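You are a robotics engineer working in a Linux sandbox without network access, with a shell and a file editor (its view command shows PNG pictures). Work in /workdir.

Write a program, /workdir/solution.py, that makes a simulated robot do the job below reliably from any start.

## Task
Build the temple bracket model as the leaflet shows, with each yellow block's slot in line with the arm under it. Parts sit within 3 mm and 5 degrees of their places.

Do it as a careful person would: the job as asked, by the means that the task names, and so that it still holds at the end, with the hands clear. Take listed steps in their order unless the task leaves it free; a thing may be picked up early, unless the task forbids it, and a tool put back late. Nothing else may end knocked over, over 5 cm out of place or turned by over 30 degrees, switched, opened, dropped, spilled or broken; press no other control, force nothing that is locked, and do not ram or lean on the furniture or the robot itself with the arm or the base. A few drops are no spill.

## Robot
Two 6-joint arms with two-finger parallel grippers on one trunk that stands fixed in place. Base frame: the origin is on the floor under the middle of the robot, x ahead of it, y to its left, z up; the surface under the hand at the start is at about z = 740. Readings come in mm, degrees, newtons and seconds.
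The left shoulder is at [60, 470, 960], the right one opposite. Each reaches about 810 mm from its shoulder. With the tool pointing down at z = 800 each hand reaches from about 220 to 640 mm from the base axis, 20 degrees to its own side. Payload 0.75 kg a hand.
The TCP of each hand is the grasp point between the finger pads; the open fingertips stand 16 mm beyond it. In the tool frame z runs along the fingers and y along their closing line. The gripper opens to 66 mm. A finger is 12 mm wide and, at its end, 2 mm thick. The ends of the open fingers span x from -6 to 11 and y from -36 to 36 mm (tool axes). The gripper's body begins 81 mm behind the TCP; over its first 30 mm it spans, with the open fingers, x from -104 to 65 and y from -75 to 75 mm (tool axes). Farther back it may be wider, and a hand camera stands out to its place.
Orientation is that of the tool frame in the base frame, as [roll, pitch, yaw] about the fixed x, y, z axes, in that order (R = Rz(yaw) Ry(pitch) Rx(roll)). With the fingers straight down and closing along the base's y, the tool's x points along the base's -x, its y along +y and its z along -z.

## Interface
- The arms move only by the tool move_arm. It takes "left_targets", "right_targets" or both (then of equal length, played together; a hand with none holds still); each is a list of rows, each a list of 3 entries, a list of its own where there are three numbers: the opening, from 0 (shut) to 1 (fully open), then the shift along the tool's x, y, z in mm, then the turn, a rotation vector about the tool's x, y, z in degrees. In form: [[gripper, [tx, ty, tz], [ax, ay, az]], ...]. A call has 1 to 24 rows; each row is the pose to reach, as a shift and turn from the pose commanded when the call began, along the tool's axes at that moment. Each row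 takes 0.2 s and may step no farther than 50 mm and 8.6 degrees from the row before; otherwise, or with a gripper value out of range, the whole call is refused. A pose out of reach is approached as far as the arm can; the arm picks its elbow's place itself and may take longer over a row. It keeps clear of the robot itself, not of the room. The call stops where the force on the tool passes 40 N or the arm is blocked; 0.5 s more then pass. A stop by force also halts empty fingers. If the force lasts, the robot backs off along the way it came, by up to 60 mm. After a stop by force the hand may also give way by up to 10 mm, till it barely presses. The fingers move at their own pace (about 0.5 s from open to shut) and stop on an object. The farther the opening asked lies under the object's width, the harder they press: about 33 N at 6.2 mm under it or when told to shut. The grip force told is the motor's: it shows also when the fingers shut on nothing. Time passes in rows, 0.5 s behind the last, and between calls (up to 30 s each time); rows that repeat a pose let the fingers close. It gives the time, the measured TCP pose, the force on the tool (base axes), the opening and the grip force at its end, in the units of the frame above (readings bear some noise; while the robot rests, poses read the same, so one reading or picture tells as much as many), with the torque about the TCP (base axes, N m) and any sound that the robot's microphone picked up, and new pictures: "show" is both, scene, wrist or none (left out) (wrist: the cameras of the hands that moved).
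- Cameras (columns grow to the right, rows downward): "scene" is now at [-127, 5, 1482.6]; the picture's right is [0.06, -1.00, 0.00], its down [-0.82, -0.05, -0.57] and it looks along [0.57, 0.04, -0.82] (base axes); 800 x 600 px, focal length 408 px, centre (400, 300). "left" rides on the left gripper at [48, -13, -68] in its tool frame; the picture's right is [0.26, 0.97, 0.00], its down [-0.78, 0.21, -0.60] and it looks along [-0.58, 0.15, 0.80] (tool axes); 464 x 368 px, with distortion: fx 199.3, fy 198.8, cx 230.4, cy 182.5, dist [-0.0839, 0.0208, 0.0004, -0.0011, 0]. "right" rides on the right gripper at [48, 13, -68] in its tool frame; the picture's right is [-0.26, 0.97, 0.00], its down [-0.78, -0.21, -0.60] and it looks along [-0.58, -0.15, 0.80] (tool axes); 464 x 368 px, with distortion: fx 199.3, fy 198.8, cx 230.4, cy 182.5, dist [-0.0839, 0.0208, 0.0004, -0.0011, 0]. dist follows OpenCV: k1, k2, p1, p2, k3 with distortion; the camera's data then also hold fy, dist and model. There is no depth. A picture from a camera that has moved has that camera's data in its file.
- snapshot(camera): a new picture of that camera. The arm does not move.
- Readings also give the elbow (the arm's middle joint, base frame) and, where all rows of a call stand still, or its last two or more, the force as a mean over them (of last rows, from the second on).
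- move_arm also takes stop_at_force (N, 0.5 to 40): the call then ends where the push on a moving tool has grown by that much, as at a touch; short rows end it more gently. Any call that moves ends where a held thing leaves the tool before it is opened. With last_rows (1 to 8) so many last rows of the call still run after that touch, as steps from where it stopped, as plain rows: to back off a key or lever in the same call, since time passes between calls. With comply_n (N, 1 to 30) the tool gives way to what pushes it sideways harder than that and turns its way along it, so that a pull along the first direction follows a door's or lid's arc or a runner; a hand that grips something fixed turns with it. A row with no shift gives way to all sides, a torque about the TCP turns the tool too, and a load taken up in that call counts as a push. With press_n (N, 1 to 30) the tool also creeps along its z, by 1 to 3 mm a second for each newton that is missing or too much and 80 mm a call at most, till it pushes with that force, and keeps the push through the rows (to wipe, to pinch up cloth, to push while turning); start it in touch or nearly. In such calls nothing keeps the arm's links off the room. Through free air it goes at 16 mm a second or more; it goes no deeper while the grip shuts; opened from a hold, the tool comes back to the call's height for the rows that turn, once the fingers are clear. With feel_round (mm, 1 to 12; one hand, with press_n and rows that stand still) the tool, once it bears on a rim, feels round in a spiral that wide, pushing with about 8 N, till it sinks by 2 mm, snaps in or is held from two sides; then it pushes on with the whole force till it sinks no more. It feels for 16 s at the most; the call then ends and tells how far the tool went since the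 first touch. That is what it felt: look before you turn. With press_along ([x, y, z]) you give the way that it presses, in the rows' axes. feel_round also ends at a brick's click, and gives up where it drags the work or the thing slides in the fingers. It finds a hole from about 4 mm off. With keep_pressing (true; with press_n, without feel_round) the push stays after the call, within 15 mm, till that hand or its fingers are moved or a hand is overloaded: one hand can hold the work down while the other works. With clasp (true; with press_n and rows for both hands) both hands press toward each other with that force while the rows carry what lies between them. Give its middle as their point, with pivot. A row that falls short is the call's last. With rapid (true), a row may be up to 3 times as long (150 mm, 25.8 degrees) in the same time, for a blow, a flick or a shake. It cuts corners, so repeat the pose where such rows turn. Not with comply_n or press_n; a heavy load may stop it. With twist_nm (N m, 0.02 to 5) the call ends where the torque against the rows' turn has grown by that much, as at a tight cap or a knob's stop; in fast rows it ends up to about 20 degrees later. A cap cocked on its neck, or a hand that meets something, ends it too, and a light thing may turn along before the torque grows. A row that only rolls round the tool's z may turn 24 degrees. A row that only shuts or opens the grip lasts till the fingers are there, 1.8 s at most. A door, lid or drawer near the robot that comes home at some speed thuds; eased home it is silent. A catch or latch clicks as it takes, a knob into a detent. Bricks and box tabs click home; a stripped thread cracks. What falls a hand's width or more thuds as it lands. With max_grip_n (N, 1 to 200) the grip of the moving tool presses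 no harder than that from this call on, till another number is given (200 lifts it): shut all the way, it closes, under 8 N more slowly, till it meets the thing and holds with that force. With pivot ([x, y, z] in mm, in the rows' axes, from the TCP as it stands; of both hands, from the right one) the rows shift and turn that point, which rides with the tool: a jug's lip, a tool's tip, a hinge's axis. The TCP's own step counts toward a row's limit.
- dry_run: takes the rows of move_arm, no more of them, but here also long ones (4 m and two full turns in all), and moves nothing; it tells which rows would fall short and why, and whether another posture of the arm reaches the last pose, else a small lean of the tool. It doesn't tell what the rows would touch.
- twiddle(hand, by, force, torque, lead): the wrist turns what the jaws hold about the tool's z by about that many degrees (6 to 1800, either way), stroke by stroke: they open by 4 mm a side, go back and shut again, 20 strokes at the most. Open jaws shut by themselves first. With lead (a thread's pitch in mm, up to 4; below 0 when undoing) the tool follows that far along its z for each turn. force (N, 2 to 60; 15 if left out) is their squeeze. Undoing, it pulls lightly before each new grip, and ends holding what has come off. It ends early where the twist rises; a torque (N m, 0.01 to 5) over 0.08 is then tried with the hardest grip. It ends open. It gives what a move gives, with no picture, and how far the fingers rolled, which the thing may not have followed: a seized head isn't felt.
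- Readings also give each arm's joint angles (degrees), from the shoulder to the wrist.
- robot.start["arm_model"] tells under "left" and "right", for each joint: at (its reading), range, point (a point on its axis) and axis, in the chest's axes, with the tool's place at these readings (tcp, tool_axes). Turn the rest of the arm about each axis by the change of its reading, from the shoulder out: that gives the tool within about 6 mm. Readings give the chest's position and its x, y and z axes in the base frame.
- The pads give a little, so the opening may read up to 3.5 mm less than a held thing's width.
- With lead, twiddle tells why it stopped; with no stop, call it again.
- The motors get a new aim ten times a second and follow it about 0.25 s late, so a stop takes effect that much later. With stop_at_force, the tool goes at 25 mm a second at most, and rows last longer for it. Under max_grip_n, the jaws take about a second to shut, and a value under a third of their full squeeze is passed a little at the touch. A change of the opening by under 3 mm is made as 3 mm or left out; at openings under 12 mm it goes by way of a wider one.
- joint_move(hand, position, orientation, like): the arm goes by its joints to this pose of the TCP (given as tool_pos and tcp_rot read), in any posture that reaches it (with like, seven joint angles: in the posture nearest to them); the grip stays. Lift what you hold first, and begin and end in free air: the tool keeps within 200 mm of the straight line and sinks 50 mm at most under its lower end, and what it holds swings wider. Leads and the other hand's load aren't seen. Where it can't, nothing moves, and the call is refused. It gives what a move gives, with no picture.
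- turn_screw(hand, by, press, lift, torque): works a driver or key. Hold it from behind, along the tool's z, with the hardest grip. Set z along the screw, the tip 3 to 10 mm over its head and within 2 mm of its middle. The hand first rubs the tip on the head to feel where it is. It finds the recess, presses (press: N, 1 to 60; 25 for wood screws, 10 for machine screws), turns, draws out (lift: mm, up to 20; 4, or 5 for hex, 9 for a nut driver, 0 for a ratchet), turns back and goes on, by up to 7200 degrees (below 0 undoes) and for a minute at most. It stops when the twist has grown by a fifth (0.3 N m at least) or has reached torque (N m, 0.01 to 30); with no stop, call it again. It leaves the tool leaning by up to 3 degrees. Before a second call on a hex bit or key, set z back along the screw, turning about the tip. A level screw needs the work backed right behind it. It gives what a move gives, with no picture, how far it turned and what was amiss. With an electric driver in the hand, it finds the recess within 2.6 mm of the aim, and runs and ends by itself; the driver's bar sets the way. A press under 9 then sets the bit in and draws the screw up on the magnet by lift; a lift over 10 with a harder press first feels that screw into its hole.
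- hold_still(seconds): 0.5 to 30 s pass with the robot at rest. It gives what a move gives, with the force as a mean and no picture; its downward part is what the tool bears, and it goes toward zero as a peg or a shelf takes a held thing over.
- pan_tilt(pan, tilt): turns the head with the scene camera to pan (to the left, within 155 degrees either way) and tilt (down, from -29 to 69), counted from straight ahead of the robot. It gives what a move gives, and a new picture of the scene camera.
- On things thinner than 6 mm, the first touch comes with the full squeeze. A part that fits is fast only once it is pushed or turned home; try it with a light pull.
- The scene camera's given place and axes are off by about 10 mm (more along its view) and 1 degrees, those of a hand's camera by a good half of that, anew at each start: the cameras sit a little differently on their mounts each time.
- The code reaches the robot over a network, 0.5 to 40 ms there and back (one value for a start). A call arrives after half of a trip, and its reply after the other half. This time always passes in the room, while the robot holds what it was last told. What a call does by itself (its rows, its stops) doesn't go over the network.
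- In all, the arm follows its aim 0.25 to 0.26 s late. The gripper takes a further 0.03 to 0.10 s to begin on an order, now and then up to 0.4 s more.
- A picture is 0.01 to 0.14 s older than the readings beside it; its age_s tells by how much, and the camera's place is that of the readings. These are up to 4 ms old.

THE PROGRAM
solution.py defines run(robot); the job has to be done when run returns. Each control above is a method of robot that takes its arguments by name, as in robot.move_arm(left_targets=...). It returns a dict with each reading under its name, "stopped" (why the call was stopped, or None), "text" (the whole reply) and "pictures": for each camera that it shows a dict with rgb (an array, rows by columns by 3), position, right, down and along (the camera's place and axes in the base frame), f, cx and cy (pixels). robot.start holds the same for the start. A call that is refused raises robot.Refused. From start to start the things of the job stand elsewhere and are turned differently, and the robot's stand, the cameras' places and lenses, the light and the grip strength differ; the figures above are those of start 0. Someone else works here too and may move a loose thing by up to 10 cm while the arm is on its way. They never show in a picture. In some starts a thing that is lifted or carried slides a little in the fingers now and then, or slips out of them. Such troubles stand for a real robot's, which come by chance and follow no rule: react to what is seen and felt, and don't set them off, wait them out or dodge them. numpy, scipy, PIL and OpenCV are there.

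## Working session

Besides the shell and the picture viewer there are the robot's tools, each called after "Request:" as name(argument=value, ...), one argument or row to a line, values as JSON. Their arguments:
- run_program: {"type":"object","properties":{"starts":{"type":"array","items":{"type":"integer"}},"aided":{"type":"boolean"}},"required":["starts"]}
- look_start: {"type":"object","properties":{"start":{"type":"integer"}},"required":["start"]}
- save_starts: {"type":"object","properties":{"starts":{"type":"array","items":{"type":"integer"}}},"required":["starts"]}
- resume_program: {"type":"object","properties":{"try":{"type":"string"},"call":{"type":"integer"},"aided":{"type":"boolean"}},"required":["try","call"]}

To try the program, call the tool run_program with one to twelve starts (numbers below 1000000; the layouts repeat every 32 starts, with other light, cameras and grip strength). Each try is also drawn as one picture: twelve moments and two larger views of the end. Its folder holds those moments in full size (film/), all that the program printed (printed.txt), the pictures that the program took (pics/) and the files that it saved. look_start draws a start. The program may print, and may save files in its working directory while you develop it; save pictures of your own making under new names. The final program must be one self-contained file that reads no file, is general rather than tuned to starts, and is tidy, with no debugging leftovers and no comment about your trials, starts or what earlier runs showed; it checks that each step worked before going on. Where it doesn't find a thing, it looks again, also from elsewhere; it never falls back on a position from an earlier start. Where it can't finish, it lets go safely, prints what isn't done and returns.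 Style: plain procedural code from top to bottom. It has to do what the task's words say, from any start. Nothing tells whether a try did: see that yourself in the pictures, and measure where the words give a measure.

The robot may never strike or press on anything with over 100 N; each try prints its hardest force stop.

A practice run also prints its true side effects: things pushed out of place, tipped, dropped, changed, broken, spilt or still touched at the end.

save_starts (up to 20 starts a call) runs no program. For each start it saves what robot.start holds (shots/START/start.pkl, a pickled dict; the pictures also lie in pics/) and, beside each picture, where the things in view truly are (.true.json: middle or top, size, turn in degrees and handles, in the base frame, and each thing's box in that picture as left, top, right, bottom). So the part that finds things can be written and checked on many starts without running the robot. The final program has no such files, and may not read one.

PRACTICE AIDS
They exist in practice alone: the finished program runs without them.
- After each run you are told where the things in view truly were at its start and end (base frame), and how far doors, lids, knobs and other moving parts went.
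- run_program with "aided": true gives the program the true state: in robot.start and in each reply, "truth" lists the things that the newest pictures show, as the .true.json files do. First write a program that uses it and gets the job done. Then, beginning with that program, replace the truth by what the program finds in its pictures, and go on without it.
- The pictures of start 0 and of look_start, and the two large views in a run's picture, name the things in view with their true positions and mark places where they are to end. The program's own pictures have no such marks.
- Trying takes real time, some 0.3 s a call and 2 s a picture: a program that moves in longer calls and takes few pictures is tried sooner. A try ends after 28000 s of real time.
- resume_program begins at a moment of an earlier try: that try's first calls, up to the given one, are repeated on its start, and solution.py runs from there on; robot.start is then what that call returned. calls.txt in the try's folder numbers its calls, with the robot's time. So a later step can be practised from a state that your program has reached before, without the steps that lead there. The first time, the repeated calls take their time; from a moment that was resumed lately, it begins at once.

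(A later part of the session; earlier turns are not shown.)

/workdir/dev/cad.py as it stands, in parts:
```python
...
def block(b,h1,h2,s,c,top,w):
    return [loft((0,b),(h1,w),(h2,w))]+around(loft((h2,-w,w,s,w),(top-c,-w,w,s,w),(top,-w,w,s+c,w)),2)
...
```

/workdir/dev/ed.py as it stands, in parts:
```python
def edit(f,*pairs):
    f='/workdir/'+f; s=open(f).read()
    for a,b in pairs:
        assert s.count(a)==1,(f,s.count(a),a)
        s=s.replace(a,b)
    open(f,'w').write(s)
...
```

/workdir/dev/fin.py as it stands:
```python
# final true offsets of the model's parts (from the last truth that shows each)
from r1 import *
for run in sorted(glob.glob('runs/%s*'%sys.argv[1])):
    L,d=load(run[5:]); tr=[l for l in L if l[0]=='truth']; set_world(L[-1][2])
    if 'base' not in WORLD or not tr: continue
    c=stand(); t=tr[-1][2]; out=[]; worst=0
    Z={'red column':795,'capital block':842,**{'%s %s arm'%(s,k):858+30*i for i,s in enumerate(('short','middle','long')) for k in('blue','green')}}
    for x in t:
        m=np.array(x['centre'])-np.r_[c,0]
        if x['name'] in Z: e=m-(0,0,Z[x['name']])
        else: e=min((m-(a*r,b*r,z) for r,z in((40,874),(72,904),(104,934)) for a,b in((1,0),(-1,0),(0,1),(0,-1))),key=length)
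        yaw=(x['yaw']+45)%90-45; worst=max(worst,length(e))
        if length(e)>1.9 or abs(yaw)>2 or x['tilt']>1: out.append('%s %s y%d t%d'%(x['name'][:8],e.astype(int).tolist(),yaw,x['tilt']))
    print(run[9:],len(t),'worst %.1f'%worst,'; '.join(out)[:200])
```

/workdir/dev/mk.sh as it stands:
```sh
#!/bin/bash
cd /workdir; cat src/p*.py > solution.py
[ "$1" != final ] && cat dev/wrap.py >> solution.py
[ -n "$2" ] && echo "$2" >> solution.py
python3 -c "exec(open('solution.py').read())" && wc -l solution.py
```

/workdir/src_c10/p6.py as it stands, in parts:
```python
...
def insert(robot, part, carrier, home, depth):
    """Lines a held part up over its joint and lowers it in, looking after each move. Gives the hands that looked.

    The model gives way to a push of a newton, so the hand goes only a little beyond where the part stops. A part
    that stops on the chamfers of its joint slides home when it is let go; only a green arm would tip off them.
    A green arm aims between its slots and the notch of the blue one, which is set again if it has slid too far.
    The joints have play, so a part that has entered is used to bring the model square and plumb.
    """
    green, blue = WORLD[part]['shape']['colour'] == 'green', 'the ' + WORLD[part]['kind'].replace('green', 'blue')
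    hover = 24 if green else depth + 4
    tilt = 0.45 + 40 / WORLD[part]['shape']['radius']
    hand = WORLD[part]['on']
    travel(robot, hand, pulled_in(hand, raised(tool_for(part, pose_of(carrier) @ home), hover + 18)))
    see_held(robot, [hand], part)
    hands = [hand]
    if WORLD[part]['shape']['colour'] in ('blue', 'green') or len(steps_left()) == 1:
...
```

```bash
cd /workdir && grep -v "nudge\|glide\|misfit" runs/034_start131/trace.txt | cut -c1-200 | sed -n 90,140p
```

```text
[87 1612] set_down 
[87 1612] travel ('right', '[342.6  -7.6 799.7]', '[ 53.8  56.9  59.5  16.5  54.5 -41.5]')
[87 1612] SETBACK in travel the right hand has no free way
[87 1612] SETBACK in set_down the right hand has no free way
[87 1612] SETBACK in put_away the right hand has no free way
[87 1612] SETBACK in build_step the right hand has no free way
[87 1612] free_hands 
[88 1640] put_away 
[88 1640] set_down 
[88 1640] travel ('right', '[ 368.6 -231.6  799.7]', '[ 31.   35.6 100.4  27.7  41.3 -75.5]')
[91 1671]   look ('r', '[-0.5  1.3 -0.5 -0.3 -0.1 -0.1]') 0.6s sG:10/0.72 near/mG:8/0.73 k1:99/0.85
[93 1674] release 
[97 1678]   look ('r', '[ 1.2  0.5  0.   0.  -0.1 -0. ]') 0.6s holder:57/0.70 mB:11/0.66 k1:97/0.99
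[97 1678] travel ('right', '[ 230. -470. 1010.]', '[  6.4 -20.4 117.7   4.   86.6   8. ]')
[99 1684] find_parts 
[100 1685] check_model 
[100 1685]   discover scene []
[100 1685] make_room 
[100 1685] build_step =========== the near block on the long green
[100 1685]  plan block 1 [ 369.6 -225.4   -0.4] up [-0.   0.9  0.5] right tcp [ 0.   6.7 21. ] z [ 0.  -0.5 -0.9] [('put_away', '')] 0.5s
[100 1685] pick 
[100 1685] travel ('right', '[ 369.4 -240.7  816.3]', '[ 24.1  32.8 106.3  52.2  41.   77.7]')
[103 1691]   look ('r', '[ 1.7  0.3  0.1 -0.   0.5  0.1]') 0.3s k1:43/0.90
[105 1692]   look ('r', '[0.5 0.  0.3 0.  0.1 0. ]') 0.3s k1:71/0.85
[107 1694]   look ('r', '[ 0.  -0.2  0.5 -0.1 -0.2 -0. ]') 0.0s 
[111 1698]   look ('r', '[ 0.9  0.2 -0.4  0.   0.1  0.1]') 0.4s k1:95/1.00
[111 1698] put_away 
[111 1698] set_down 
[111 1698] travel ('right', '[ 362.3 -193.6  791.4]', '[ 55.5  44.   92.6 -39.7  53.4 117.1]')
[114 1706]   look ('r', '[ 2.5  1.6  0.8 -0.5 -0.3  0.2]') 0.4s k1:95/1.00
[116 1709] release 
[120 1713]   look ('r', '[ 0.6  1.   0.7 -0.1 -0.5 -0.1]') 0.4s k1:67/0.77
[120 1713]  plan block 1 [ 367.  -196.4   62.5] up [-0.  0.  1.] right tcp [ 0.   4.7 20. ] z [-0.  -0.7 -0.7] [] 16.6s
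[120 1713] pick 
[120 1713] travel ('right', '[ 362.8 -194.2  805.5]', '[ 59.9  44.9  93.9 -52.7  61.  128. ]')
[122 1732]   look ('r', '[-0.2  0.4 -0.3  0.1 -0.  -0.3]') 0.3s k1:116/0.85
[124 1733]   look ('r', '[ 0.1  0.3  0.1  0.   0.2 -0. ]') 0.4s k1:94/0.99
[126 1734]   look ('r', '[-0.   0.3 -0.4 -0.1 -0.   0. ]') 0.0s 
[129 1737]   look ('r', '[ 0.6 -0.   0.8  0.1 -0.1 -0. ]') 0.4s k1:72/0.98
[129 1737] insert 
[129 1737] travel ('right', '[413.1  47.  974.2]', '[ 45.4  54.2  39.4  39.5  60.5 -55. ]')
[133 1750]   look ('r', '[ 0.7 -2.8 -2.6  0.3  0.2 -0.1]') 0.4s sB:8/0.63 k1:71/0.92
[133 1750] watch 
[133 1750] travel ('left', '[ 461.2  137.7 1011.3]', '[-19.9  45.3  54.2 -50.8  93.2 105.5]')
[136 1756]   look ('l', '[-0.6 -0.  -0.1  0.1  0.1  0.2]') 0.3s k1:27/0.99
[141 1759]   look ('r', '[-0.1 -0.2 -0.4  0.  -0.   0. ]') ('l', '[ 0.5 -0.1  0.2 -0.1 -0.1  0. ]') 0.6s sB:11/0.55 mB:30/0.69 k1:91/0.94
[144 1760]   look ('r', '[ 0.1  0.1 -0.1 -0.1 -0.   0. ]') ('l', '[ 0.1 -0.1  0.  -0.  -0.  -0. ]') 0.6s sB:15/0.66 mB:32/0.63 k1:98/0.96
[144 1760] release 
[147 1765] seated 
[149 1765]   look ('r', '[ 0.1  0.  -0.4  0.1 -0.1 -0.2]') ('l', '[ 0.   0.1 -0.2  0.   0.   0. ]') 0.8s capital:10/0.32 mB:26/0.70 near/lG:116/0.99
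[149 1765] straighten 
```

```bash
cd /workdir && cat > e_tmp.py <<'E'
from dev.ed import *
edit('src/p6.py',("""    The joints have play, so a part that has entered is used to bring the model square and plumb.
""","""    The joints have play, so a part that has entered is used to bring the model square and plumb. One camera
    tells depth poorly, so the other hand watches from the side for the arms and for the last block.
"""))
E
python3 e_tmp.py; dev/mk.sh; df -h /workdir | tail -1; du -sh runs; rm -rf runs/030_start12[89]/pics runs/030_start13[236]/pics
```

```text
2015 solution.py
/dev/vda        252G  4.7G   77G   6% /
2.8G	runs
```

Request:
run_program(
  starts=[138,139,140,141,142,143,144,145,146,147],
  aided=true,
)

```text
start 138: the program ran to its end; ended at 1542 s after 1073 calls; force stops 0; side effects: none; picture: runs/035_start138/film.png
truly, at the start (base frame, mm): red column middle [370.0, -95.0, 789.0], turned -90.0 degrees; capital block middle [339.0, -197.0, 754.0], turned -97.0 degrees; short blue arm middle [391.0, 8.0, 753.0], turned -82.0 degrees; short green arm middle [321.0, 272.0, 753.0], turned -84.0 degrees; bearing block middle [442.0, -72.0, 749.0], turned -82.0 degrees; bearing block middle [442.0, -149.0, 749.0], turned -78.0 degrees; bearing block middle [457.0, -211.0, 749.0], turned -96.0 degrees; bearing block middle [408.0, -315.0, 749.0], turned -69.0 degrees; middle blue arm middle [390.0, 256.0, 753.0], turned -92.0 degrees; middle green arm middle [440.0, 291.0, 753.0], turned -93.0 degrees; bearing block middle [649.0, -96.0, 749.0], turned -70.0 degrees; bearing block middle [495.0, -120.0, 749.0], turned -72.0 degrees; bearing block middle [406.0, -221.0, 749.0], turned -78.0 degrees; bearing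 block middle [474.0, -302.0, 749.0], turned -86.0 degrees; long blue arm middle [496.0, 368.0, 753.0], turned -93.0 degrees; long green arm middle [544.0, 373.0, 753.0], turned -89.0 degrees
truly, at the end (base frame, mm): red column middle [520.0, 80.0, 795.0], turned 0.0 degrees; capital block middle [520.0, 80.0, 842.0], turned 91.0 degrees; short blue arm middle [520.0, 80.0, 858.0], turned -90.0 degrees; bearing block middle [520.0, 40.0, 874.0], turned -90.0 degrees; bearing block middle [592.0, 79.0, 904.0], turned -180.0 degrees; bearing block middle [520.0, 152.0, 904.0], turned -90.0 degrees; bearing block middle [417.0, 80.0, 934.0], turned 180.0 degrees; middle blue arm middle [520.0, 80.0, 888.0], turned -90.0 degrees; middle green arm middle [521.0, 80.0, 888.0], turned 0.0 degrees; bearing block middle [481.0, 80.0, 874.0], turned -180.0 degrees; bearing block middle [521.0, 119.0, 874.0], turned 89.0 degrees; bearing block middle [519.0, -24.0, 934.0], turned 90.0 degrees; bearing block middle [521.0, 184.0, 934.0], turned 90.0 degrees; long blue arm middle [520.0, 80.0, 918.0], turned -90.0 degrees; long green arm middle [521.0, 80.0, 918.0], turned -180.0 degrees; bearing block middle [520.0, 8.0, 904.0], turned -90.0 degrees
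the short blue 1 has slipped out of the fingers; looking again
the model is built
placed 20 calls 1073 cpu 324

start 139: the program ran to its end; ended at 1105 s after 802 calls; force stops 0; side effects: none; picture: runs/035_start139/film.png
truly, at the start (base frame, mm): red column middle [320.0, -245.0, 789.0], turned -90.0 degrees; capital block middle [328.0, -332.0, 754.0], turned -88.0 degrees; short blue arm middle [378.0, -109.0, 753.0], turned -89.0 degrees; short green arm middle [294.0, 147.0, 753.0], turned -84.0 degrees; bearing block middle [505.0, -189.0, 749.0], turned -115.0 degrees; bearing block middle [392.0, -279.0, 749.0], turned -75.0 degrees; bearing block middle [386.0, -358.0, 749.0], turned -103.0 degrees; bearing block middle [354.0, -435.0, 749.0], turned -60.0 degrees; middle blue arm middle [352.0, 129.0, 753.0], turned -80.0 degrees; middle green arm middle [408.0, 100.0, 753.0], turned -88.0 degrees; bearing block middle [389.0, -196.0, 749.0], turned -117.0 degrees; bearing block middle [470.0, -249.0, 749.0], turned -78.0 degrees; bearing block middle [445.0, -320.0, 749.0], turned -52.0 degrees; bearing block middle [599.0, -322.0, 749.0], turned -58.0 degrees; long blue arm middle [455.0, 144.0, 753.0], turned -86.0 degrees; long green arm middle [513.0, 237.0, 753.0], turned -95.0 degrees
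truly, at the end (base frame, mm): red column middle [470.0, -70.0, 795.0], turned -90.0 degrees; capital block middle [470.0, -70.0, 842.0], turned -1.0 degrees; short blue arm middle [470.0, -70.0, 858.0], turned -91.0 degrees; short green arm middle [470.0, -71.0, 858.0], turned 179.0 degrees; bearing block middle [510.0, -71.0, 874.0], turned 179.0 degrees; bearing block middle [543.0, -72.0, 904.0], turned 180.0 degrees; bearing block middle [575.0, -71.0, 934.0], turned 179.0 degrees; bearing block middle [366.0, -70.0, 934.0], turned 179.0 degrees; middle blue arm middle [471.0, -71.0, 888.0], turned -91.0 degrees; middle green arm middle [471.0, -71.0, 888.0], turned 180.0 degrees; bearing block middle [470.0, -110.0, 874.0], turned -91.0 degrees; bearing block middle [431.0, -70.0, 874.0], turned 0.0 degrees; bearing block middle [471.0, 1.0, 904.0], turned 89.0 degrees; bearing block middle [399.0, -70.0, 904.0], turned -1.0 degrees; long blue arm middle [471.0, -71.0, 918.0], turned -91.0 degrees; long green arm middle [471.0, -71.0, 918.0], turned 0.0 degrees
the short blue 1 is not where it was; looking again
the model is built
placed 20 calls 802 cpu 206

start 140: the program ran to its end; ended at 1546 s after 1067 calls; force stops 0; side effects: none; picture: runs/035_start140/film.png
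truly, at the start (base frame, mm): red column middle [370.0, -95.0, 789.0], turned -90.0 degrees; capital block middle [338.0, -177.0, 754.0], turned -91.0 degrees; short blue arm middle [426.0, 121.0, 753.0], turned -79.0 degrees; short green arm middle [356.0, 262.0, 753.0], turned -87.0 degrees; bearing block middle [329.0, -13.0, 749.0], turned -99.0 degrees; bearing block middle [501.0, -45.0, 749.0], turned -98.0 degrees; bearing block middle [451.0, -154.0, 749.0], turned -100.0 degrees; bearing block middle [327.0, -247.0, 749.0], turned -118.0 degrees; middle blue arm middle [393.0, 300.0, 753.0], turned -92.0 degrees; middle green arm middle [436.0, 318.0, 753.0], turned -91.0 degrees; bearing block middle [580.0, -14.0, 749.0], turned -72.0 degrees; bearing block middle [431.0, -36.0, 749.0], turned -83.0 degrees; bearing block middle [519.0, -171.0, 749.0], turned -106.0 degrees; bearing block middle [429.0, -260.0, 749.0], turned -71.0 degrees; long blue arm middle [508.0, 368.0, 753.0], turned -95.0 degrees; long green arm middle [570.0, 374.0, 753.0], turned -81.0 degrees
truly, at the end (base frame, mm): red column middle [520.0, 80.0, 795.0], turned 0.0 degrees; capital block middle [520.0, 80.0, 842.0], turned 0.0 degrees; short blue arm middle [520.0, 81.0, 858.0], turned -91.0 degrees; bearing block middle [592.0, 81.0, 904.0], turned 0.0 degrees; bearing block middle [520.0, 9.0, 904.0], turned -91.0 degrees; bearing block middle [416.0, 81.0, 934.0], turned 0.0 degrees; middle blue arm middle [520.0, 81.0, 888.0], turned -91.0 degrees; bearing block middle [625.0, 81.0, 934.0], turned -1.0 degrees; bearing block middle [521.0, 120.0, 874.0], turned 89.0 degrees; bearing block middle [522.0, 153.0, 904.0], turned 89.0 degrees; bearing block middle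 [449.0, 81.0, 904.0], turned -180.0 degrees; long blue arm middle [521.0, 81.0, 918.0], turned 89.0 degrees; long green arm middle [521.0, 81.0, 918.0], turned 180.0 degrees; bearing block middle [480.0, 81.0, 874.0], turned -180.0 degrees; bearing block middle [520.0, 41.0, 874.0], turned -91.0 degrees; bearing block middle [520.0, -23.0, 934.0], turned -91.0 degrees
the block 7 is not where it was; looking again
the model is built
placed 20 calls 1067 cpu 329

start 141: the program ran to its end; ended at 1169 s after 820 calls; force stops 0; side effects: none; picture: runs/035_start141/film.png
truly, at the start (base frame, mm): red column middle [320.0, -345.0, 789.0], turned -90.0 degrees; capital block middle [334.0, -433.0, 754.0], turned -105.0 degrees; short blue arm middle [317.0, -144.0, 753.0], turned -122.0 degrees; short green arm middle [299.0, 75.0, 753.0], turned -87.0 degrees; bearing block middle [478.0, -260.0, 749.0], turned -87.0 degrees; bearing block middle [419.0, -362.0, 749.0], turned -63.0 degrees; bearing block middle [415.0, -433.0, 749.0], turned -93.0 degrees; bearing block middle [329.0, -525.0, 749.0], turned -74.0 degrees; middle blue arm middle [346.0, 74.0, 753.0], turned -86.0 degrees; middle green arm middle [393.0, 107.0, 753.0], turned -93.0 degrees; bearing block middle [568.0, -288.0, 749.0], turned -86.0 degrees; bearing block middle [394.0, -297.0, 749.0], turned -103.0 degrees; bearing block middle [597.0, -348.0, 749.0], turned -123.0 degrees; bearing block middle [484.0, -448.0, 749.0], turned -91.0 degrees; long blue arm middle [485.0, 98.0, 753.0], turned -86.0 degrees; long green arm middle [576.0, -29.0, 753.0], turned -84.0 degrees
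truly, at the end (base frame, mm): red column middle [470.0, -170.0, 795.0], turned 0.0 degrees; capital block middle [471.0, -170.0, 842.0], turned 0.0 degrees; short blue arm middle [471.0, -170.0, 858.0], turned -90.0 degrees; short green arm middle [471.0, -170.0, 858.0], turned -180.0 degrees; bearing block middle [511.0, -170.0, 874.0], turned 180.0 degrees; bearing block middle [471.0, -242.0, 904.0], turned -90.0 degrees; bearing block middle [399.0, -170.0, 904.0], turned 0.0 degrees; bearing block middle [471.0, -65.0, 934.0], turned -90.0 degrees; middle blue arm middle [471.0, -170.0, 888.0], turned -90.0 degrees; middle green arm middle [471.0, -170.0, 888.0], turned -180.0 degrees; bearing block middle [471.0, -129.0, 874.0], turned 90.0 degrees; bearing block middle [471.0, -210.0, 874.0], turned 90.0 degrees; bearing block middle [471.0, -98.0, 904.0], turned -90.0 degrees; bearing block middle [575.0, -170.0, 934.0], turned -180.0 degrees; long blue arm middle [470.0, -169.0, 918.0], turned -90.0 degrees; long green arm middle [470.0, -170.0, 918.0], turned -180.0 degrees
the column 1 is not seen in the fingers; looking again
the model is built
placed 20 calls 820 cpu 222

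start 142: the program ran to its end; ended at 1105 s after 838 calls; force stops 0; side effects: none; picture: runs/035_start142/film.png
truly, at the start (base frame, mm): red column middle [320.0, -245.0, 789.0], turned -90.0 degrees; capital block middle [302.0, -364.0, 754.0], turned -114.0 degrees; short blue arm middle [266.0, -81.0, 753.0], turned -96.0 degrees; short green arm middle [293.0, 128.0, 753.0], turned -72.0 degrees; bearing block middle [379.0, -119.0, 749.0], turned -65.0 degrees; bearing block middle [387.0, -307.0, 749.0], turned -111.0 degrees; bearing block middle [418.0, -373.0, 749.0], turned -80.0 degrees; bearing block middle [332.0, -431.0, 749.0], turned -125.0 degrees; middle blue arm middle [352.0, 168.0, 753.0], turned -90.0 degrees; middle green arm middle [391.0, 178.0, 753.0], turned -91.0 degrees; bearing block middle [540.0, -164.0, 749.0], turned -108.0 degrees; bearing block middle [472.0, -210.0, 749.0], turned -114.0 degrees; bearing block middle [438.0, -320.0, 749.0], turned -80.0 degrees; bearing block middle [451.0, -466.0, 749.0], turned -104.0 degrees; long blue arm middle [451.0, 170.0, 753.0], turned -83.0 degrees; long green arm middle [531.0, 225.0, 753.0], turned -79.0 degrees
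truly, at the end (base frame, mm): red column middle [470.0, -70.0, 795.0], turned -179.0 degrees; capital block middle [470.0, -70.0, 842.0], turned 1.0 degrees; short blue arm middle [470.0, -70.0, 858.0], turned -89.0 degrees; short green arm middle [470.0, -70.0, 858.0], turned -179.0 degrees; bearing block middle [510.0, -70.0, 874.0], turned 0.0 degrees; bearing block middle [470.0, -143.0, 904.0], turned -90.0 degrees; bearing block middle [574.0, -71.0, 934.0], turned 0.0 degrees; bearing block middle [470.0, 33.0, 934.0], turned 91.0 degrees; middle blue arm middle [470.0, -71.0, 888.0], turned -90.0 degrees; middle green arm middle [470.0, -70.0, 888.0], turned -180.0 degrees; bearing block middle [470.0, -110.0, 874.0], turned -90.0 degrees; bearing block middle [470.0, -30.0, 874.0], turned -90.0 degrees; bearing block middle [470.0, 1.0, 904.0], turned -90.0 degrees; bearing block middle [366.0, -70.0, 934.0], turned -180.0 degrees; long blue arm middle [470.0, -71.0, 918.0], turned -90.0 degrees; long green arm middle [470.0, -70.0, 918.0], turned 180.0 degrees
the block 3 is not where it was; looking again
the model is built
placed 20 calls 838 cpu 217

start 143: the program ran to its end; ended at 1560 s after 1099 calls; force stops 0; side effects: none; picture: runs/035_start143/film.png
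truly, at the start (base frame, mm): red column middle [320.0, -145.0, 789.0], turned -90.0 degrees; capital block middle [301.0, -247.0, 754.0], turned -116.0 degrees; short blue arm middle [357.0, -34.0, 753.0], turned -99.0 degrees; short green arm middle [294.0, 277.0, 753.0], turned -88.0 degrees; bearing block middle [283.0, -57.0, 749.0], turned -127.0 degrees; bearing block middle [418.0, -152.0, 749.0], turned -90.0 degrees; bearing block middle [387.0, -232.0, 749.0], turned -112.0 degrees; bearing block middle [383.0, -321.0, 749.0], turned -116.0 degrees; middle blue arm middle [344.0, 239.0, 753.0], turned -95.0 degrees; middle green arm middle [398.0, 232.0, 753.0], turned -84.0 degrees; bearing block middle [555.0, -61.0, 749.0], turned -95.0 degrees; bearing block middle [457.0, -208.0, 749.0], turned -109.0 degrees; bearing block middle [452.0, -270.0, 749.0], turned -89.0 degrees; bearing block middle [595.0, -196.0, 749.0], turned -62.0 degrees; long blue arm middle [450.0, 303.0, 753.0], turned -95.0 degrees; long green arm middle [513.0, 260.0, 753.0], turned -96.0 degrees
truly, at the end (base frame, mm): red column middle [470.0, 30.0, 795.0], turned 180.0 degrees; capital block middle [470.0, 30.0, 842.0], turned 180.0 degrees; short blue arm middle [470.0, 30.0, 858.0], turned -90.0 degrees; short green arm middle [470.0, 30.0, 858.0], turned 180.0 degrees; bearing block middle [431.0, 30.0, 874.0], turned 0.0 degrees; bearing block middle [471.0, 69.0, 874.0], turned -90.0 degrees; bearing block middle [399.0, 30.0, 904.0], turned 180.0 degrees; bearing block middle [470.0, 133.0, 934.0], turned -90.0 degrees; middle blue arm middle [471.0, 30.0, 888.0], turned -90.0 degrees; middle green arm middle [471.0, 30.0, 888.0], turned 0.0 degrees; bearing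 block middle [470.0, -10.0, 874.0], turned -90.0 degrees; bearing block middle [470.0, -42.0, 904.0], turned -91.0 degrees; bearing block middle [469.0, -75.0, 934.0], turned -89.0 degrees; bearing block middle [471.0, 102.0, 904.0], turned -90.0 degrees; long blue arm middle [470.0, 29.0, 918.0], turned -90.0 degrees; long green arm middle [470.0, 29.0, 918.0], turned 0.0 degrees
the column 1 is not seen in the fingers; looking again
the left hand does not get to its place; looking again
the left hand does not get to its place; looking again
the left hand does not get to its place; looking again
the column 1 is not where it was; looking again
the column 1 is not where it was; looking again
the column 1 is not where it was; looking again
the long blue 1 has slipped out of the fingers; looking again
the model is built
placed 20 calls 1099 cpu 326

start 144: the program ran to its end; ended at 1342 s after 874 calls; force stops 0; side effects: none; picture: runs/035_start144/film.png
truly, at the start (base frame, mm): red column middle [320.0, -145.0, 789.0], turned -90.0 degrees; capital block middle [325.0, -235.0, 754.0], turned -103.0 degrees; short blue arm middle [314.0, 85.0, 753.0], turned -97.0 degrees; short green arm middle [286.0, 273.0, 753.0], turned -78.0 degrees; bearing block middle [498.0, -101.0, 749.0], turned -110.0 degrees; bearing block middle [397.0, -113.0, 749.0], turned -71.0 degrees; bearing block middle [387.0, -200.0, 749.0], turned -84.0 degrees; bearing block middle [378.0, -329.0, 749.0], turned -55.0 degrees; middle blue arm middle [350.0, 246.0, 753.0], turned -90.0 degrees; middle green arm middle [385.0, 205.0, 753.0], turned -90.0 degrees; bearing block middle [483.0, -163.0, 749.0], turned -80.0 degrees; bearing block middle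 [594.0, -164.0, 749.0], turned -59.0 degrees; bearing block middle [423.0, -267.0, 749.0], turned -113.0 degrees; bearing block middle [594.0, -348.0, 749.0], turned -110.0 degrees; long blue arm middle [445.0, 219.0, 753.0], turned -88.0 degrees; long green arm middle [523.0, 318.0, 753.0], turned -89.0 degrees
truly, at the end (base frame, mm): red column middle [470.0, 30.0, 795.0], turned 0.0 degrees; capital block middle [470.0, 30.0, 842.0], turned 0.0 degrees; short blue arm middle [470.0, 30.0, 858.0], turned -90.0 degrees; short green arm middle [470.0, 30.0, 858.0], turned 180.0 degrees; bearing block middle [471.0, -10.0, 874.0], turned -89.0 degrees; bearing block middle [470.0, 102.0, 904.0], turned 90.0 degrees; bearing block middle [470.0, 134.0, 934.0], turned 90.0 degrees; middle blue arm middle [471.0, 30.0, 888.0], turned 90.0 degrees; middle green arm middle [471.0, 30.0, 888.0], turned 0.0 degrees; bearing block middle [470.0, 70.0, 874.0], turned 90.0 degrees; bearing block middle [471.0, -42.0, 904.0], turned -89.0 degrees; bearing block middle [575.0, 31.0, 934.0], turned -180.0 degrees; bearing block middle [368.0, 29.0, 934.0], turned -180.0 degrees; long blue arm middle [471.0, 30.0, 918.0], turned -90.0 degrees; long green arm middle [471.0, 30.0, 918.0], turned -180.0 degrees; bearing block middle [543.0, 31.0, 904.0], turned 0.0 degrees
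the block 7 is not where it was; looking again
the model is built
placed 20 calls 874 cpu 283

start 145: the program ran to its end; ended at 1312 s after 871 calls; force stops 0; side effects: none; picture: runs/035_start145/film.png
truly, at the start (base frame, mm): red column middle [320.0, -145.0, 789.0], turned -90.0 degrees; capital block middle [352.0, -245.0, 754.0], turned -82.0 degrees; short blue arm middle [339.0, -1.0, 753.0], turned -125.0 degrees; short green arm middle [275.0, 216.0, 753.0], turned -99.0 degrees; bearing block middle [394.0, -115.0, 749.0], turned -79.0 degrees; bearing block middle [394.0, -187.0, 749.0], turned -90.0 degrees; bearing block middle [283.0, -214.0, 749.0], turned -71.0 degrees; bearing block middle [275.0, -313.0, 749.0], turned -65.0 degrees; middle blue arm middle [345.0, 235.0, 753.0], turned -95.0 degrees; middle green arm middle [408.0, 265.0, 753.0], turned -85.0 degrees; bearing block middle [581.0, -72.0, 749.0], turned -108.0 degrees; bearing block middle [454.0, -168.0, 749.0], turned -109.0 degrees; bearing block middle [415.0, -305.0, 749.0], turned -107.0 degrees; bearing block middle [471.0, -372.0, 749.0], turned -94.0 degrees; long blue arm middle [459.0, 244.0, 753.0], turned -92.0 degrees; long green arm middle [518.0, 243.0, 753.0], turned -86.0 degrees
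truly, at the end (base frame, mm): red column middle [470.0, 30.0, 795.0], turned 0.0 degrees; capital block middle [470.0, 30.0, 842.0], turned -91.0 degrees; short blue arm middle [470.0, 30.0, 858.0], turned -91.0 degrees; short green arm middle [470.0, 30.0, 858.0], turned 0.0 degrees; bearing block middle [470.0, -9.0, 874.0], turned -90.0 degrees; bearing block middle [470.0, -41.0, 904.0], turned -90.0 degrees; bearing block middle [399.0, 31.0, 904.0], turned -180.0 degrees; bearing block middle [470.0, -73.0, 934.0], turned -90.0 degrees; middle blue arm middle [470.0, 31.0, 888.0], turned -90.0 degrees; middle green arm middle [470.0, 31.0, 888.0], turned 0.0 degrees; bearing block middle [430.0, 30.0, 874.0], turned -180.0 degrees; bearing block middle [575.0, 31.0, 934.0], turned -180.0 degrees; bearing block middle [471.0, 134.0, 934.0], turned 90.0 degrees; long blue arm middle [470.0, 30.0, 918.0], turned -90.0 degrees; long green arm middle [471.0, 31.0, 918.0], turned 0.0 degrees; bearing block middle [542.0, 31.0, 904.0], turned 0.0 degrees
the block 3 is not where it was; looking again
the model is built
placed 20 calls 871 cpu 278

start 146: the program ran to its end; ended at 1439 s after 962 calls; force stops 0; side effects: none; picture: runs/035_start146/film.png
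truly, at the start (base frame, mm): red column middle [320.0, -145.0, 789.0], turned -90.0 degrees; capital block middle [304.0, -243.0, 754.0], turned -90.0 degrees; short blue arm middle [286.0, 45.0, 753.0], turned -93.0 degrees; short green arm middle [296.0, 249.0, 753.0], turned -84.0 degrees; bearing block middle [404.0, -67.0, 749.0], turned -120.0 degrees; bearing block middle [368.0, -204.0, 749.0], turned -91.0 degrees; bearing block middle [402.0, -266.0, 749.0], turned -80.0 degrees; bearing block middle [388.0, -327.0, 749.0], turned -97.0 degrees; middle blue arm middle [349.0, 188.0, 753.0], turned -90.0 degrees; middle green arm middle [412.0, 271.0, 753.0], turned -112.0 degrees; bearing block middle [504.0, -96.0, 749.0], turned -104.0 degrees; bearing block middle [483.0, -169.0, 749.0], turned -84.0 degrees; bearing block middle [589.0, -158.0, 749.0], turned -97.0 degrees; bearing block middle [478.0, -306.0, 749.0], turned -63.0 degrees; long blue arm middle [504.0, 291.0, 753.0], turned -96.0 degrees; long green arm middle [603.0, 281.0, 753.0], turned -92.0 degrees
truly, at the end (base frame, mm): red column middle [470.0, 30.0, 795.0], turned 0.0 degrees; capital block middle [470.0, 30.0, 842.0], turned -90.0 degrees; short blue arm middle [470.0, 30.0, 858.0], turned -91.0 degrees; short green arm middle [470.0, 30.0, 858.0], turned 180.0 degrees; bearing block middle [510.0, 30.0, 874.0], turned -180.0 degrees; bearing block middle [470.0, 102.0, 904.0], turned 90.0 degrees; bearing block middle [470.0, -74.0, 934.0], turned -90.0 degrees; bearing block middle [366.0, 30.0, 934.0], turned 180.0 degrees; middle blue arm middle [470.0, 30.0, 888.0], turned -90.0 degrees; middle green arm middle [470.0, 29.0, 888.0], turned 0.0 degrees; bearing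 block middle [470.0, -10.0, 874.0], turned -90.0 degrees; bearing block middle [431.0, 30.0, 874.0], turned -180.0 degrees; bearing block middle [542.0, 30.0, 904.0], turned -180.0 degrees; bearing block middle [471.0, 133.0, 934.0], turned 90.0 degrees; long blue arm middle [470.0, 30.0, 918.0], turned -90.0 degrees; long green arm middle [470.0, 30.0, 918.0], turned -180.0 degrees
the model is built
placed 20 calls 962 cpu 312

start 147: the program ran to its end; ended at 1547 s after 1040 calls; force stops 0; side effects: none; picture: runs/035_start147/film.png
truly, at the start (base frame, mm): red column middle [370.0, -95.0, 789.0], turned -90.0 degrees; capital block middle [353.0, -229.0, 754.0], turned -97.0 degrees; short blue arm middle [319.0, 189.0, 753.0], turned -98.0 degrees; short green arm middle [335.0, 311.0, 753.0], turned -118.0 degrees; bearing block middle [455.0, -94.0, 749.0], turned -81.0 degrees; bearing block middle [395.0, -168.0, 749.0], turned -71.0 degrees; bearing block middle [453.0, -158.0, 749.0], turned -73.0 degrees; bearing block middle [539.0, -331.0, 749.0], turned -124.0 degrees; middle blue arm middle [397.0, 222.0, 753.0], turned -87.0 degrees; middle green arm middle [479.0, 331.0, 753.0], turned -90.0 degrees; bearing block middle [605.0, 6.0, 749.0], turned -124.0 degrees; bearing block middle [652.0, -89.0, 749.0], turned -123.0 degrees; bearing block middle [466.0, -212.0, 749.0], turned -86.0 degrees; bearing block middle [486.0, -289.0, 749.0], turned -76.0 degrees; long blue arm middle [522.0, 383.0, 753.0], turned -88.0 degrees; long green arm middle [570.0, 355.0, 753.0], turned -88.0 degrees
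truly, at the end (base frame, mm): red column middle [520.0, 80.0, 795.0], turned 0.0 degrees; capital block middle [520.0, 80.0, 842.0], turned -180.0 degrees; short blue arm middle [520.0, 81.0, 858.0], turned -90.0 degrees; bearing block middle [520.0, 121.0, 874.0], turned 90.0 degrees; bearing block middle [521.0, 153.0, 904.0], turned 90.0 degrees; bearing block middle [521.0, 9.0, 904.0], turned 90.0 degrees; bearing block middle [417.0, 81.0, 934.0], turned -179.0 degrees; middle blue arm middle [521.0, 81.0, 888.0], turned -90.0 degrees; bearing block middle [481.0, 81.0, 874.0], turned 180.0 degrees; bearing block middle [624.0, 81.0, 934.0], turned 180.0 degrees; bearing block middle [520.0, 185.0, 934.0], turned 90.0 degrees; long blue arm middle [521.0, 81.0, 918.0], turned -90.0 degrees; long green arm middle [521.0, 81.0, 918.0], turned 0.0 degrees; bearing block middle [521.0, 40.0, 874.0], turned -90.0 degrees; bearing block middle [449.0, 82.0, 904.0], turned 0.0 degrees; bearing block middle [592.0, 81.0, 904.0], turned 0.0 degrees
the block 2 is not where it was; looking again
the model is built
placed 20 calls 1040 cpu 322
```

```bash
cd /workdir && python3 dev/fin.py 035 | tail -12; grep -c "straighten" runs/035_*/trace.txt | tr '\n' ' '; echo; for s in 141 143; do echo == $s; grep -n "SETBACK\|STOPPED\|SOUND\|SHORT\|DESYNC" runs/035_start$s/trace.txt | grep -v "in build_step" | cut -c1-220; done
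```

```text
start138 16 worst 1.4 
start139 16 worst 2.2 bearing  [1, -2, 0] y0 t0
start140 16 worst 2.2 bearing  [2, 1, 0] y-1 t0
start141 16 worst 1.4 
start142 16 worst 1.0 
start143 16 worst 1.4 
start144 16 worst 2.2 bearing  [2, -1, 0] y0 t0
start145 16 worst 1.4 
start146 16 worst 1.4 
start147 16 worst 1.4 
runs/035_start138/trace.txt:1 runs/035_start139/trace.txt:1 runs/035_start140/trace.txt:1 runs/035_start141/trace.txt:1 runs/035_start142/trace.txt:1 runs/035_start143/trace.txt:1 runs/035_start144/trace.txt:1 runs/035_start145/trace.txt:1 runs/035_start146/trace.txt:1 runs/035_start147/trace.txt:1 
== 141
46:[43 86] SETBACK in pick the column 1 is not seen in the fingers
== 143
56:[54 104] SETBACK in insert the column 1 is not seen in the fingers
73:[66 117] SETBACK in set_down the left hand does not get to its place
74:[66 117] SETBACK in put_away the left hand does not get to its place
75:[66 117] SETBACK in free_hands the left hand does not get to its place
91:[78 129] SETBACK in set_down the left hand does not get to its place
92:[78 129] SETBACK in put_away the left hand does not get to its place
93:[78 129] SETBACK in free_hands the left hand does not get to its place
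109:[90 139] SETBACK in set_down the left hand does not get to its place
110:[90 139] SETBACK in put_away the left hand does not get to its place
111:[90 139] SETBACK in free_hands the left hand does not get to its place
133:[106 168] SETBACK in pick the column 1 is not where it was
149:[116 197] SETBACK in pick the column 1 is not where it was
165:[126 226] SETBACK in pick the column 1 is not where it was
947:[814 1125] STOPPED stopped in row 4 (left hand): the held thing left the tool; the commanded pose is now the measured one [-1.7, 0.0, 0.0] [-1.1, 1.3, -0.7]
948:[814 1125] SETBACK in pick the long blue 1 has slipped out of the fingers
```

```bash
cd /workdir && sed -n 34,175p runs/035_start143/trace.txt | grep -v "SETBACK in \(build_step\|put_away\|free_hands\)" | cut -c1-170; python3 dev/rv.py 035_start143 47 54b 54 57 106 116
```

```text
[35 74]   look ('r', '[ 1.3 -1.   0.3  0.2  0.1 -0.2]') 0.0s 
[35 74]   discover right [('k12', '[ 622.6 -337.3   55.6]')]
[35 74] make_room 
[35 74] build_step =========== the column
[35 74]  plan column 1 [ 326.8 -129.6    0.6] up [-0. -0.  1.] left tcp [ 0.   2.5 72.5] z [-0.  -0.5 -0.9] [] 0.4s
[35 74] pick 
[35 74] travel ('right', '[ 230. -470. 1010.]', '[ -4.9 -25.7 121.   -1.3  85.3  -5.9]')
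[37 81] travel ('left', '[ 326.9 -126.8  881.1]', '[-63.9  64.1  33.2 -15.1  55.2  32.2]')
[40 88]   look ('l', '[ 2.4 -0.9  1.1  0.3  0.5  0.1]') 0.4s column1:74/0.99
[41 90]     glide [  4.9  -0.8 -21.5] err [ 0.2  3.4 -6.9  0.7  0.3 -0.1]
[42 90]     nudge [-0.2 -3.4  6.9] err [ 0.7  1.6  0.6 -0.4  0.   0.1] 
[43 91]     nudge [-0.7 -1.6 -0.6] err [-1.   0.9 -1.  -0.8  0.4 -0. ] 
[44 91]   look ('l', '[-1.3  0.2 -0.2  0.  -0.3  0.2]') 0.4s column1:123/0.97
[45 93]     glide [  0.9   0.2 -37.3] err [-1.1  4.3 -3.9  0.6  0.6  0. ]
[46 94]     nudge [ 1.1 -4.3  3.9] err [ 0.3  0.5 -3.1 -0.7  0.2  0.1] 
[47 94]     nudge [-0.3 -0.5  3.1] err [ 0.5 -0.3  1.  -0.6  0.1 -0.2] 
[48 94]   look ('l', '[0.1 0.4 0.3 0.1 0.  0. ]') 0.1s k7:14/0.65
[50 97]     glide [ 0.  0. 35.] err [ 0.1  0.6 -4.3  0.5 -0.2  0.3]
[51 97]   look ('l', '[ 0.2  0.1 -0.1  0.2 -0.1  0.1]') 0.5s column1:155/0.96
[51 97] insert 
[51 97] travel ('left', '[475.3  46.8 864.9]', '[-56.   55.2  53.1  31.   56.2 -68.8]')
[54 104]   look ('l', '[ 1.2 -1.8 -0.   0.7 -0.8 -0. ]') 0.4s column1:162/0.44
[54 104] SETBACK in insert the column 1 is not seen in the fingers
[54 104] free_hands 
[55 106]     glide [ 0.  0. 38.] err [ 0.4 -1.2 -1.3 -0.2  0.4  0.3]
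[55 106] put_away 
[55 106] set_down 
[55 106] travel ('left', '[301.3  20.8 845.6]', '[-74.7  47.2  71.9  35.8  57.1 -92.4]')
[57 110]   look ('l', '[ 0.4  1.5  1.4  0.  -0.4  0.1]') 0.5s column1:158/0.47
[58 111]     glide [  0.7  -0.2 -22.4] err [ 1.2 -2.2  8.6  0.  -0.4 -0.4]
[59 112]     nudge [-1.8  2.2 -8.6] err [ 2.7 -2.7  8.5  0.  -0.5 -0.3] 
[60 113]     nudge [-2.7  2.7 -8.5] err [ 4.1 -4.2  8.7 -0.2 -0.5 -0.1] 
[61 113]     nudge [-4.1  4.2 -8.7] err [ 3.1 -4.6  8.4 -0.7 -0.4 -0.1] 
[62 114]     nudge [-3.1  4.6 -8.4] err [ 2.8 -5.2  8.4 -0.7 -0.2  0.2] 
[63 115]     nudge [-2.8  5.2 -8.4] err [ 3.2 -5.2  8.4 -1.3 -0.5 -0.2] 
[64 116]     nudge [-3.2  5.2 -8.4] err [ 2.9 -5.5  8.4 -1.  -0.4 -0.1] 
[65 116]     nudge [-2.9  5.5 -8.4] err [ 3.  -5.7  8.4 -0.9 -0.4 -0.1] 
[66 117]     nudge [-3.   5.7 -8.4] err [ 3.1 -5.8  8.5 -0.8 -0.4  0.1] 
[66 117] SETBACK in set_down the left hand does not get to its place
[66 117] free_hands 
[67 119]     glide [ 0.  0. 38.] err [-1.7  0.2  0.1 -0.6  0.8  0.4]
[67 119] put_away 
[67 119] set_down 
[67 119] travel ('left', '[301.3 104.8 845.6]', '[-71.6  34.7  94.4  40.8  47.5 -97.8]')
[69 121]   look ('l', '[ 0.5  0.7 -0.1  0.1 -0.4 -0.2]') 0.7s column1:152/0.18
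[70 123]     glide [  3.5   0.4 -21.8] err [10.4 -0.4 10.2 -0.8 -1.2  0.3]
[71 124]     nudge [-11.9   1.5 -10.2] err [14.1 -1.7 10.1 -0.4 -1.2  0.6] 
[72 124]     nudge [-14.1   1.7 -10.1] err [10.8 -1.6 10.3 -1.3 -0.8  0.4] 
[73 125]     nudge [-10.8   1.6 -10.3] err [10.6 -2.1 10.2 -0.6 -1.1  0.7] 
[74 126]     nudge [-10.6   2.1 -10.2] err [10.5 -2.5 10.3 -0.  -1.   0.7] 
[75 126]     nudge [-10.5   2.5 -10.3] err [ 4.3 -3.3 10.3 -0.8 -0.8 -0.2] 
[76 127]     nudge [ -4.3   3.3 -10.3] err [ 3.6 -5.2  9.1 -1.  -0.7 -0.2] 
[77 128]     nudge [-3.6  5.2 -9.1] err [ 4.  -5.9  9.3 -0.8 -0.6 -0.1] 
[78 129]     nudge [-4.   5.9 -9.3] err [ 3.9 -6.1  9.1 -0.3 -0.3 -0. ] 
[78 129] SETBACK in set_down the left hand does not get to its place
[78 129] free_hands 
[79 130]     glide [ 0.  0. 38.] err [-2.8 -3.8 -0.5 -0.7  0.8  0.4]
[79 130] put_away 
[79 130] set_down 
[79 130] travel ('left', '[379.3  76.8 845.6]', '[-63.5  43.3  79.1  37.4  48.6 -85.2]')
[81 132]   look ('l', '[ 0.8  0.5 -0.8  0.2 -0.3 -0. ]') 0.4s column1:161/0.10
[82 133]     glide [  3.9   0.6 -15.2] err [ 7.8  1.4  7.  -0.7 -0.9  0.2]
[83 134]     nudge [-8.9 -0.4 -7.1] err [ 9.7  0.3  6.9 -0.7 -1.   0.2] 
[84 134]     nudge [-9.7 -0.3 -6.9] err [ 9.6  0.2  7.  -0.7 -1.   0.2] 
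[85 135]     nudge [-9.6 -0.2 -7. ] err [ 9.5 -0.2  7.1 -0.2 -1.   0.6] 
[86 136]     nudge [-9.5  0.2 -7.1] err [ 5.9 -0.2  7.4 -0.7 -0.7 -0. ] 
[87 137]     nudge [-5.9  0.2 -7.4] err [ 6.  -0.5  7.3 -0.5 -0.7 -0. ] 
[88 137]     nudge [-6.   0.5 -7.3] err [ 6.2 -0.9  7.3 -0.5 -0.7 -0.1] 
[89 138]     nudge [-6.2  0.9 -7.3] err [ 6.8 -1.   7.  -0.2 -0.7  0.1] 
[90 139]     nudge [-6.8  1.  -7. ] err [ 7.6 -1.   6.8 -0.  -0.7  0.2] 
[90 139] SETBACK in set_down the left hand does not get to its place
[90 139] free_hands 
[91 140]     glide [ 0.  0. 38.] err [-5.1 -3.1 -2.5 -0.6  0.7 -0. ]
[91 140] put_away 
[91 140] set_down 
[91 140] travel ('left', '[406.6 383.  845.6]', '[ -34.    26.5  108.5   38.7   53.6 -118.7]')
[94 146]   look ('l', '[ 0.2 -0.2 -1.3  0.5  0.1 -0.3]') 0.4s column1:151/0.12
[95 147]     glide [  6.6   0.4 -16.3] err [ 1.  -0.1 -2.2 -0.2  0.4  0.2]
[96 148]     nudge [-0.5  0.4 -3.8] err [-4.1 -0.1 -2.1 -0.7  0.4  0.1] contact
[96 148] release 
[99 152]     glide [ 0.  0. 38.] err [-0.2 -4.5 -0.3 -0.6 -0.  -0. ]
[100 152]   look ('l', '[ 0.4  0.2  0.2  0.2 -0.  -0.1]') 0.6s column1:126/0.03
[100 152] travel ('left', '[ 230.  470. 1010.]', '[ -6.5 -26.7 120.    0.2  85.9  -5.1]')
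[102 159] find_parts 
[103 160] check_model 
[103 160]   discover scene []
[103 160] make_room 
[103 160] build_step =========== the column
[103 160]  plan column 1 [403.2 384.8  60. ] up [0. 0. 1.] left tcp [-0.9  0.  72.5] z [ 0.3  0.  -0.9] [] 0.4s
[103 160] pick 
[103 160] travel ('left', '[402.7 384.  876.5]', '[ -28.6   19.6  107.3   24.8   54.4 -102.2]')
[106 168]   look ('l', '[ 0.5 -0.7 -1.5  0.5 -0.2  0.1]') 0.5s column1:64/0.03
[106 168] SETBACK in pick the column 1 is not where it was
[106 168] free_hands 
[106 168] travel ('left', '[ 230.  470. 1010.]', '[ -6.1 -26.4 120.    0.   86.   -5. ]')
[108 173] find_parts 
[109 174] check_model 
[109 174]   discover scene []
[109 174] travel ('left', '[393.  372.3 882. ]', '[-19.4  18.3 105.2  -0.2  56.  101.7]')
[112 180]   look ('l', '[ 0.4 -0.4 -0.9 -0.1 -0.5 -0.4]') 0.4s mB1:79/0.68
[112 180]   discover left [('column1', '[373.7 343.4 108.1]')]
[112 180] make_room 
[112 180] build_step =========== the column
[112 180]  plan column 1 [373.7 343.4 108.1] up [-0.  1. -0.] left tcp [-0.2 13.3 49.3] z [ 0.  -1.   0.3] [('hand_over', '[310.   0. 960.]')] 4.3s
[112 180] pick 
[112 180] travel ('left', '[398.3 386.8 818.8]', '[ -25.5   26.4  111.    21.9   43.1 -100.6]')
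[116 197]   look ('l', '[ 0.2 -0.   0.3  0.3 -0.  -0.1]') 0.6s column1:78/0.47
[116 197] SETBACK in pick the column 1 is not where it was
[116 197] free_hands 
[116 197] travel ('left', '[ 230.  470. 1010.]', '[ -6.3 -26.3 120.    0.3  86.   -4.9]')
[118 203] find_parts 
[119 204] check_model 
[119 204]   discover scene []
[119 204] travel ('left', '[393.2 372.5 882. ]', '[-19.6  18.4 105.2   0.2  56.  101.8]')
[122 210]   look ('l', '[ 0.3 -0.3 -0.  -0.1 -0.3  0.1]') 0.3s mB1:79/0.66
[122 210]   discover left [('column1', '[373.8 343.5 108.5]')]
[122 210] make_room 
[122 210] build_step =========== the column
[122 210]  plan column 1 [373.8 343.5 108.5] up [-0.  1. -0.] left tcp [-0.1 13.3 49.4] z [ 0.  -1.   0.3] [('hand_over', '[310.   0. 960.]')] 4.1s
[122 210] pick 
[122 210] travel ('left', '[398.4 386.9 818.3]', '[ -25.7   26.5  110.9   22.2   43.2 -101. ]')
[126 226]   look ('l', '[ 0.2  0.1  0.5  0.2 -0.3  0. ]') 0.5s column1:94/0.39
[126 226] SETBACK in pick the column 1 is not where it was
[126 226] free_hands 
[126 226] travel ('left', '[ 230.  470. 1010.]', '[ -6.4 -26.2 119.8   0.3  86.2  -5. ]')
[128 232] find_parts 
[129 233] check_model 
[129 233]   discover scene []
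[129 233] travel ('left', '[393.2 372.2 882. ]', '[-19.7  18.5 105.    0.2  56.1 101.6]')
[132 240]   look ('l', '[ 0.3 -0.3 -0.2 -0.  -0.4  0.1]') 0.4s mB1:79/0.64
[132 240]   discover left [('column1', '[373.6 344.2 108.4]')]
[132 240] make_room 
```

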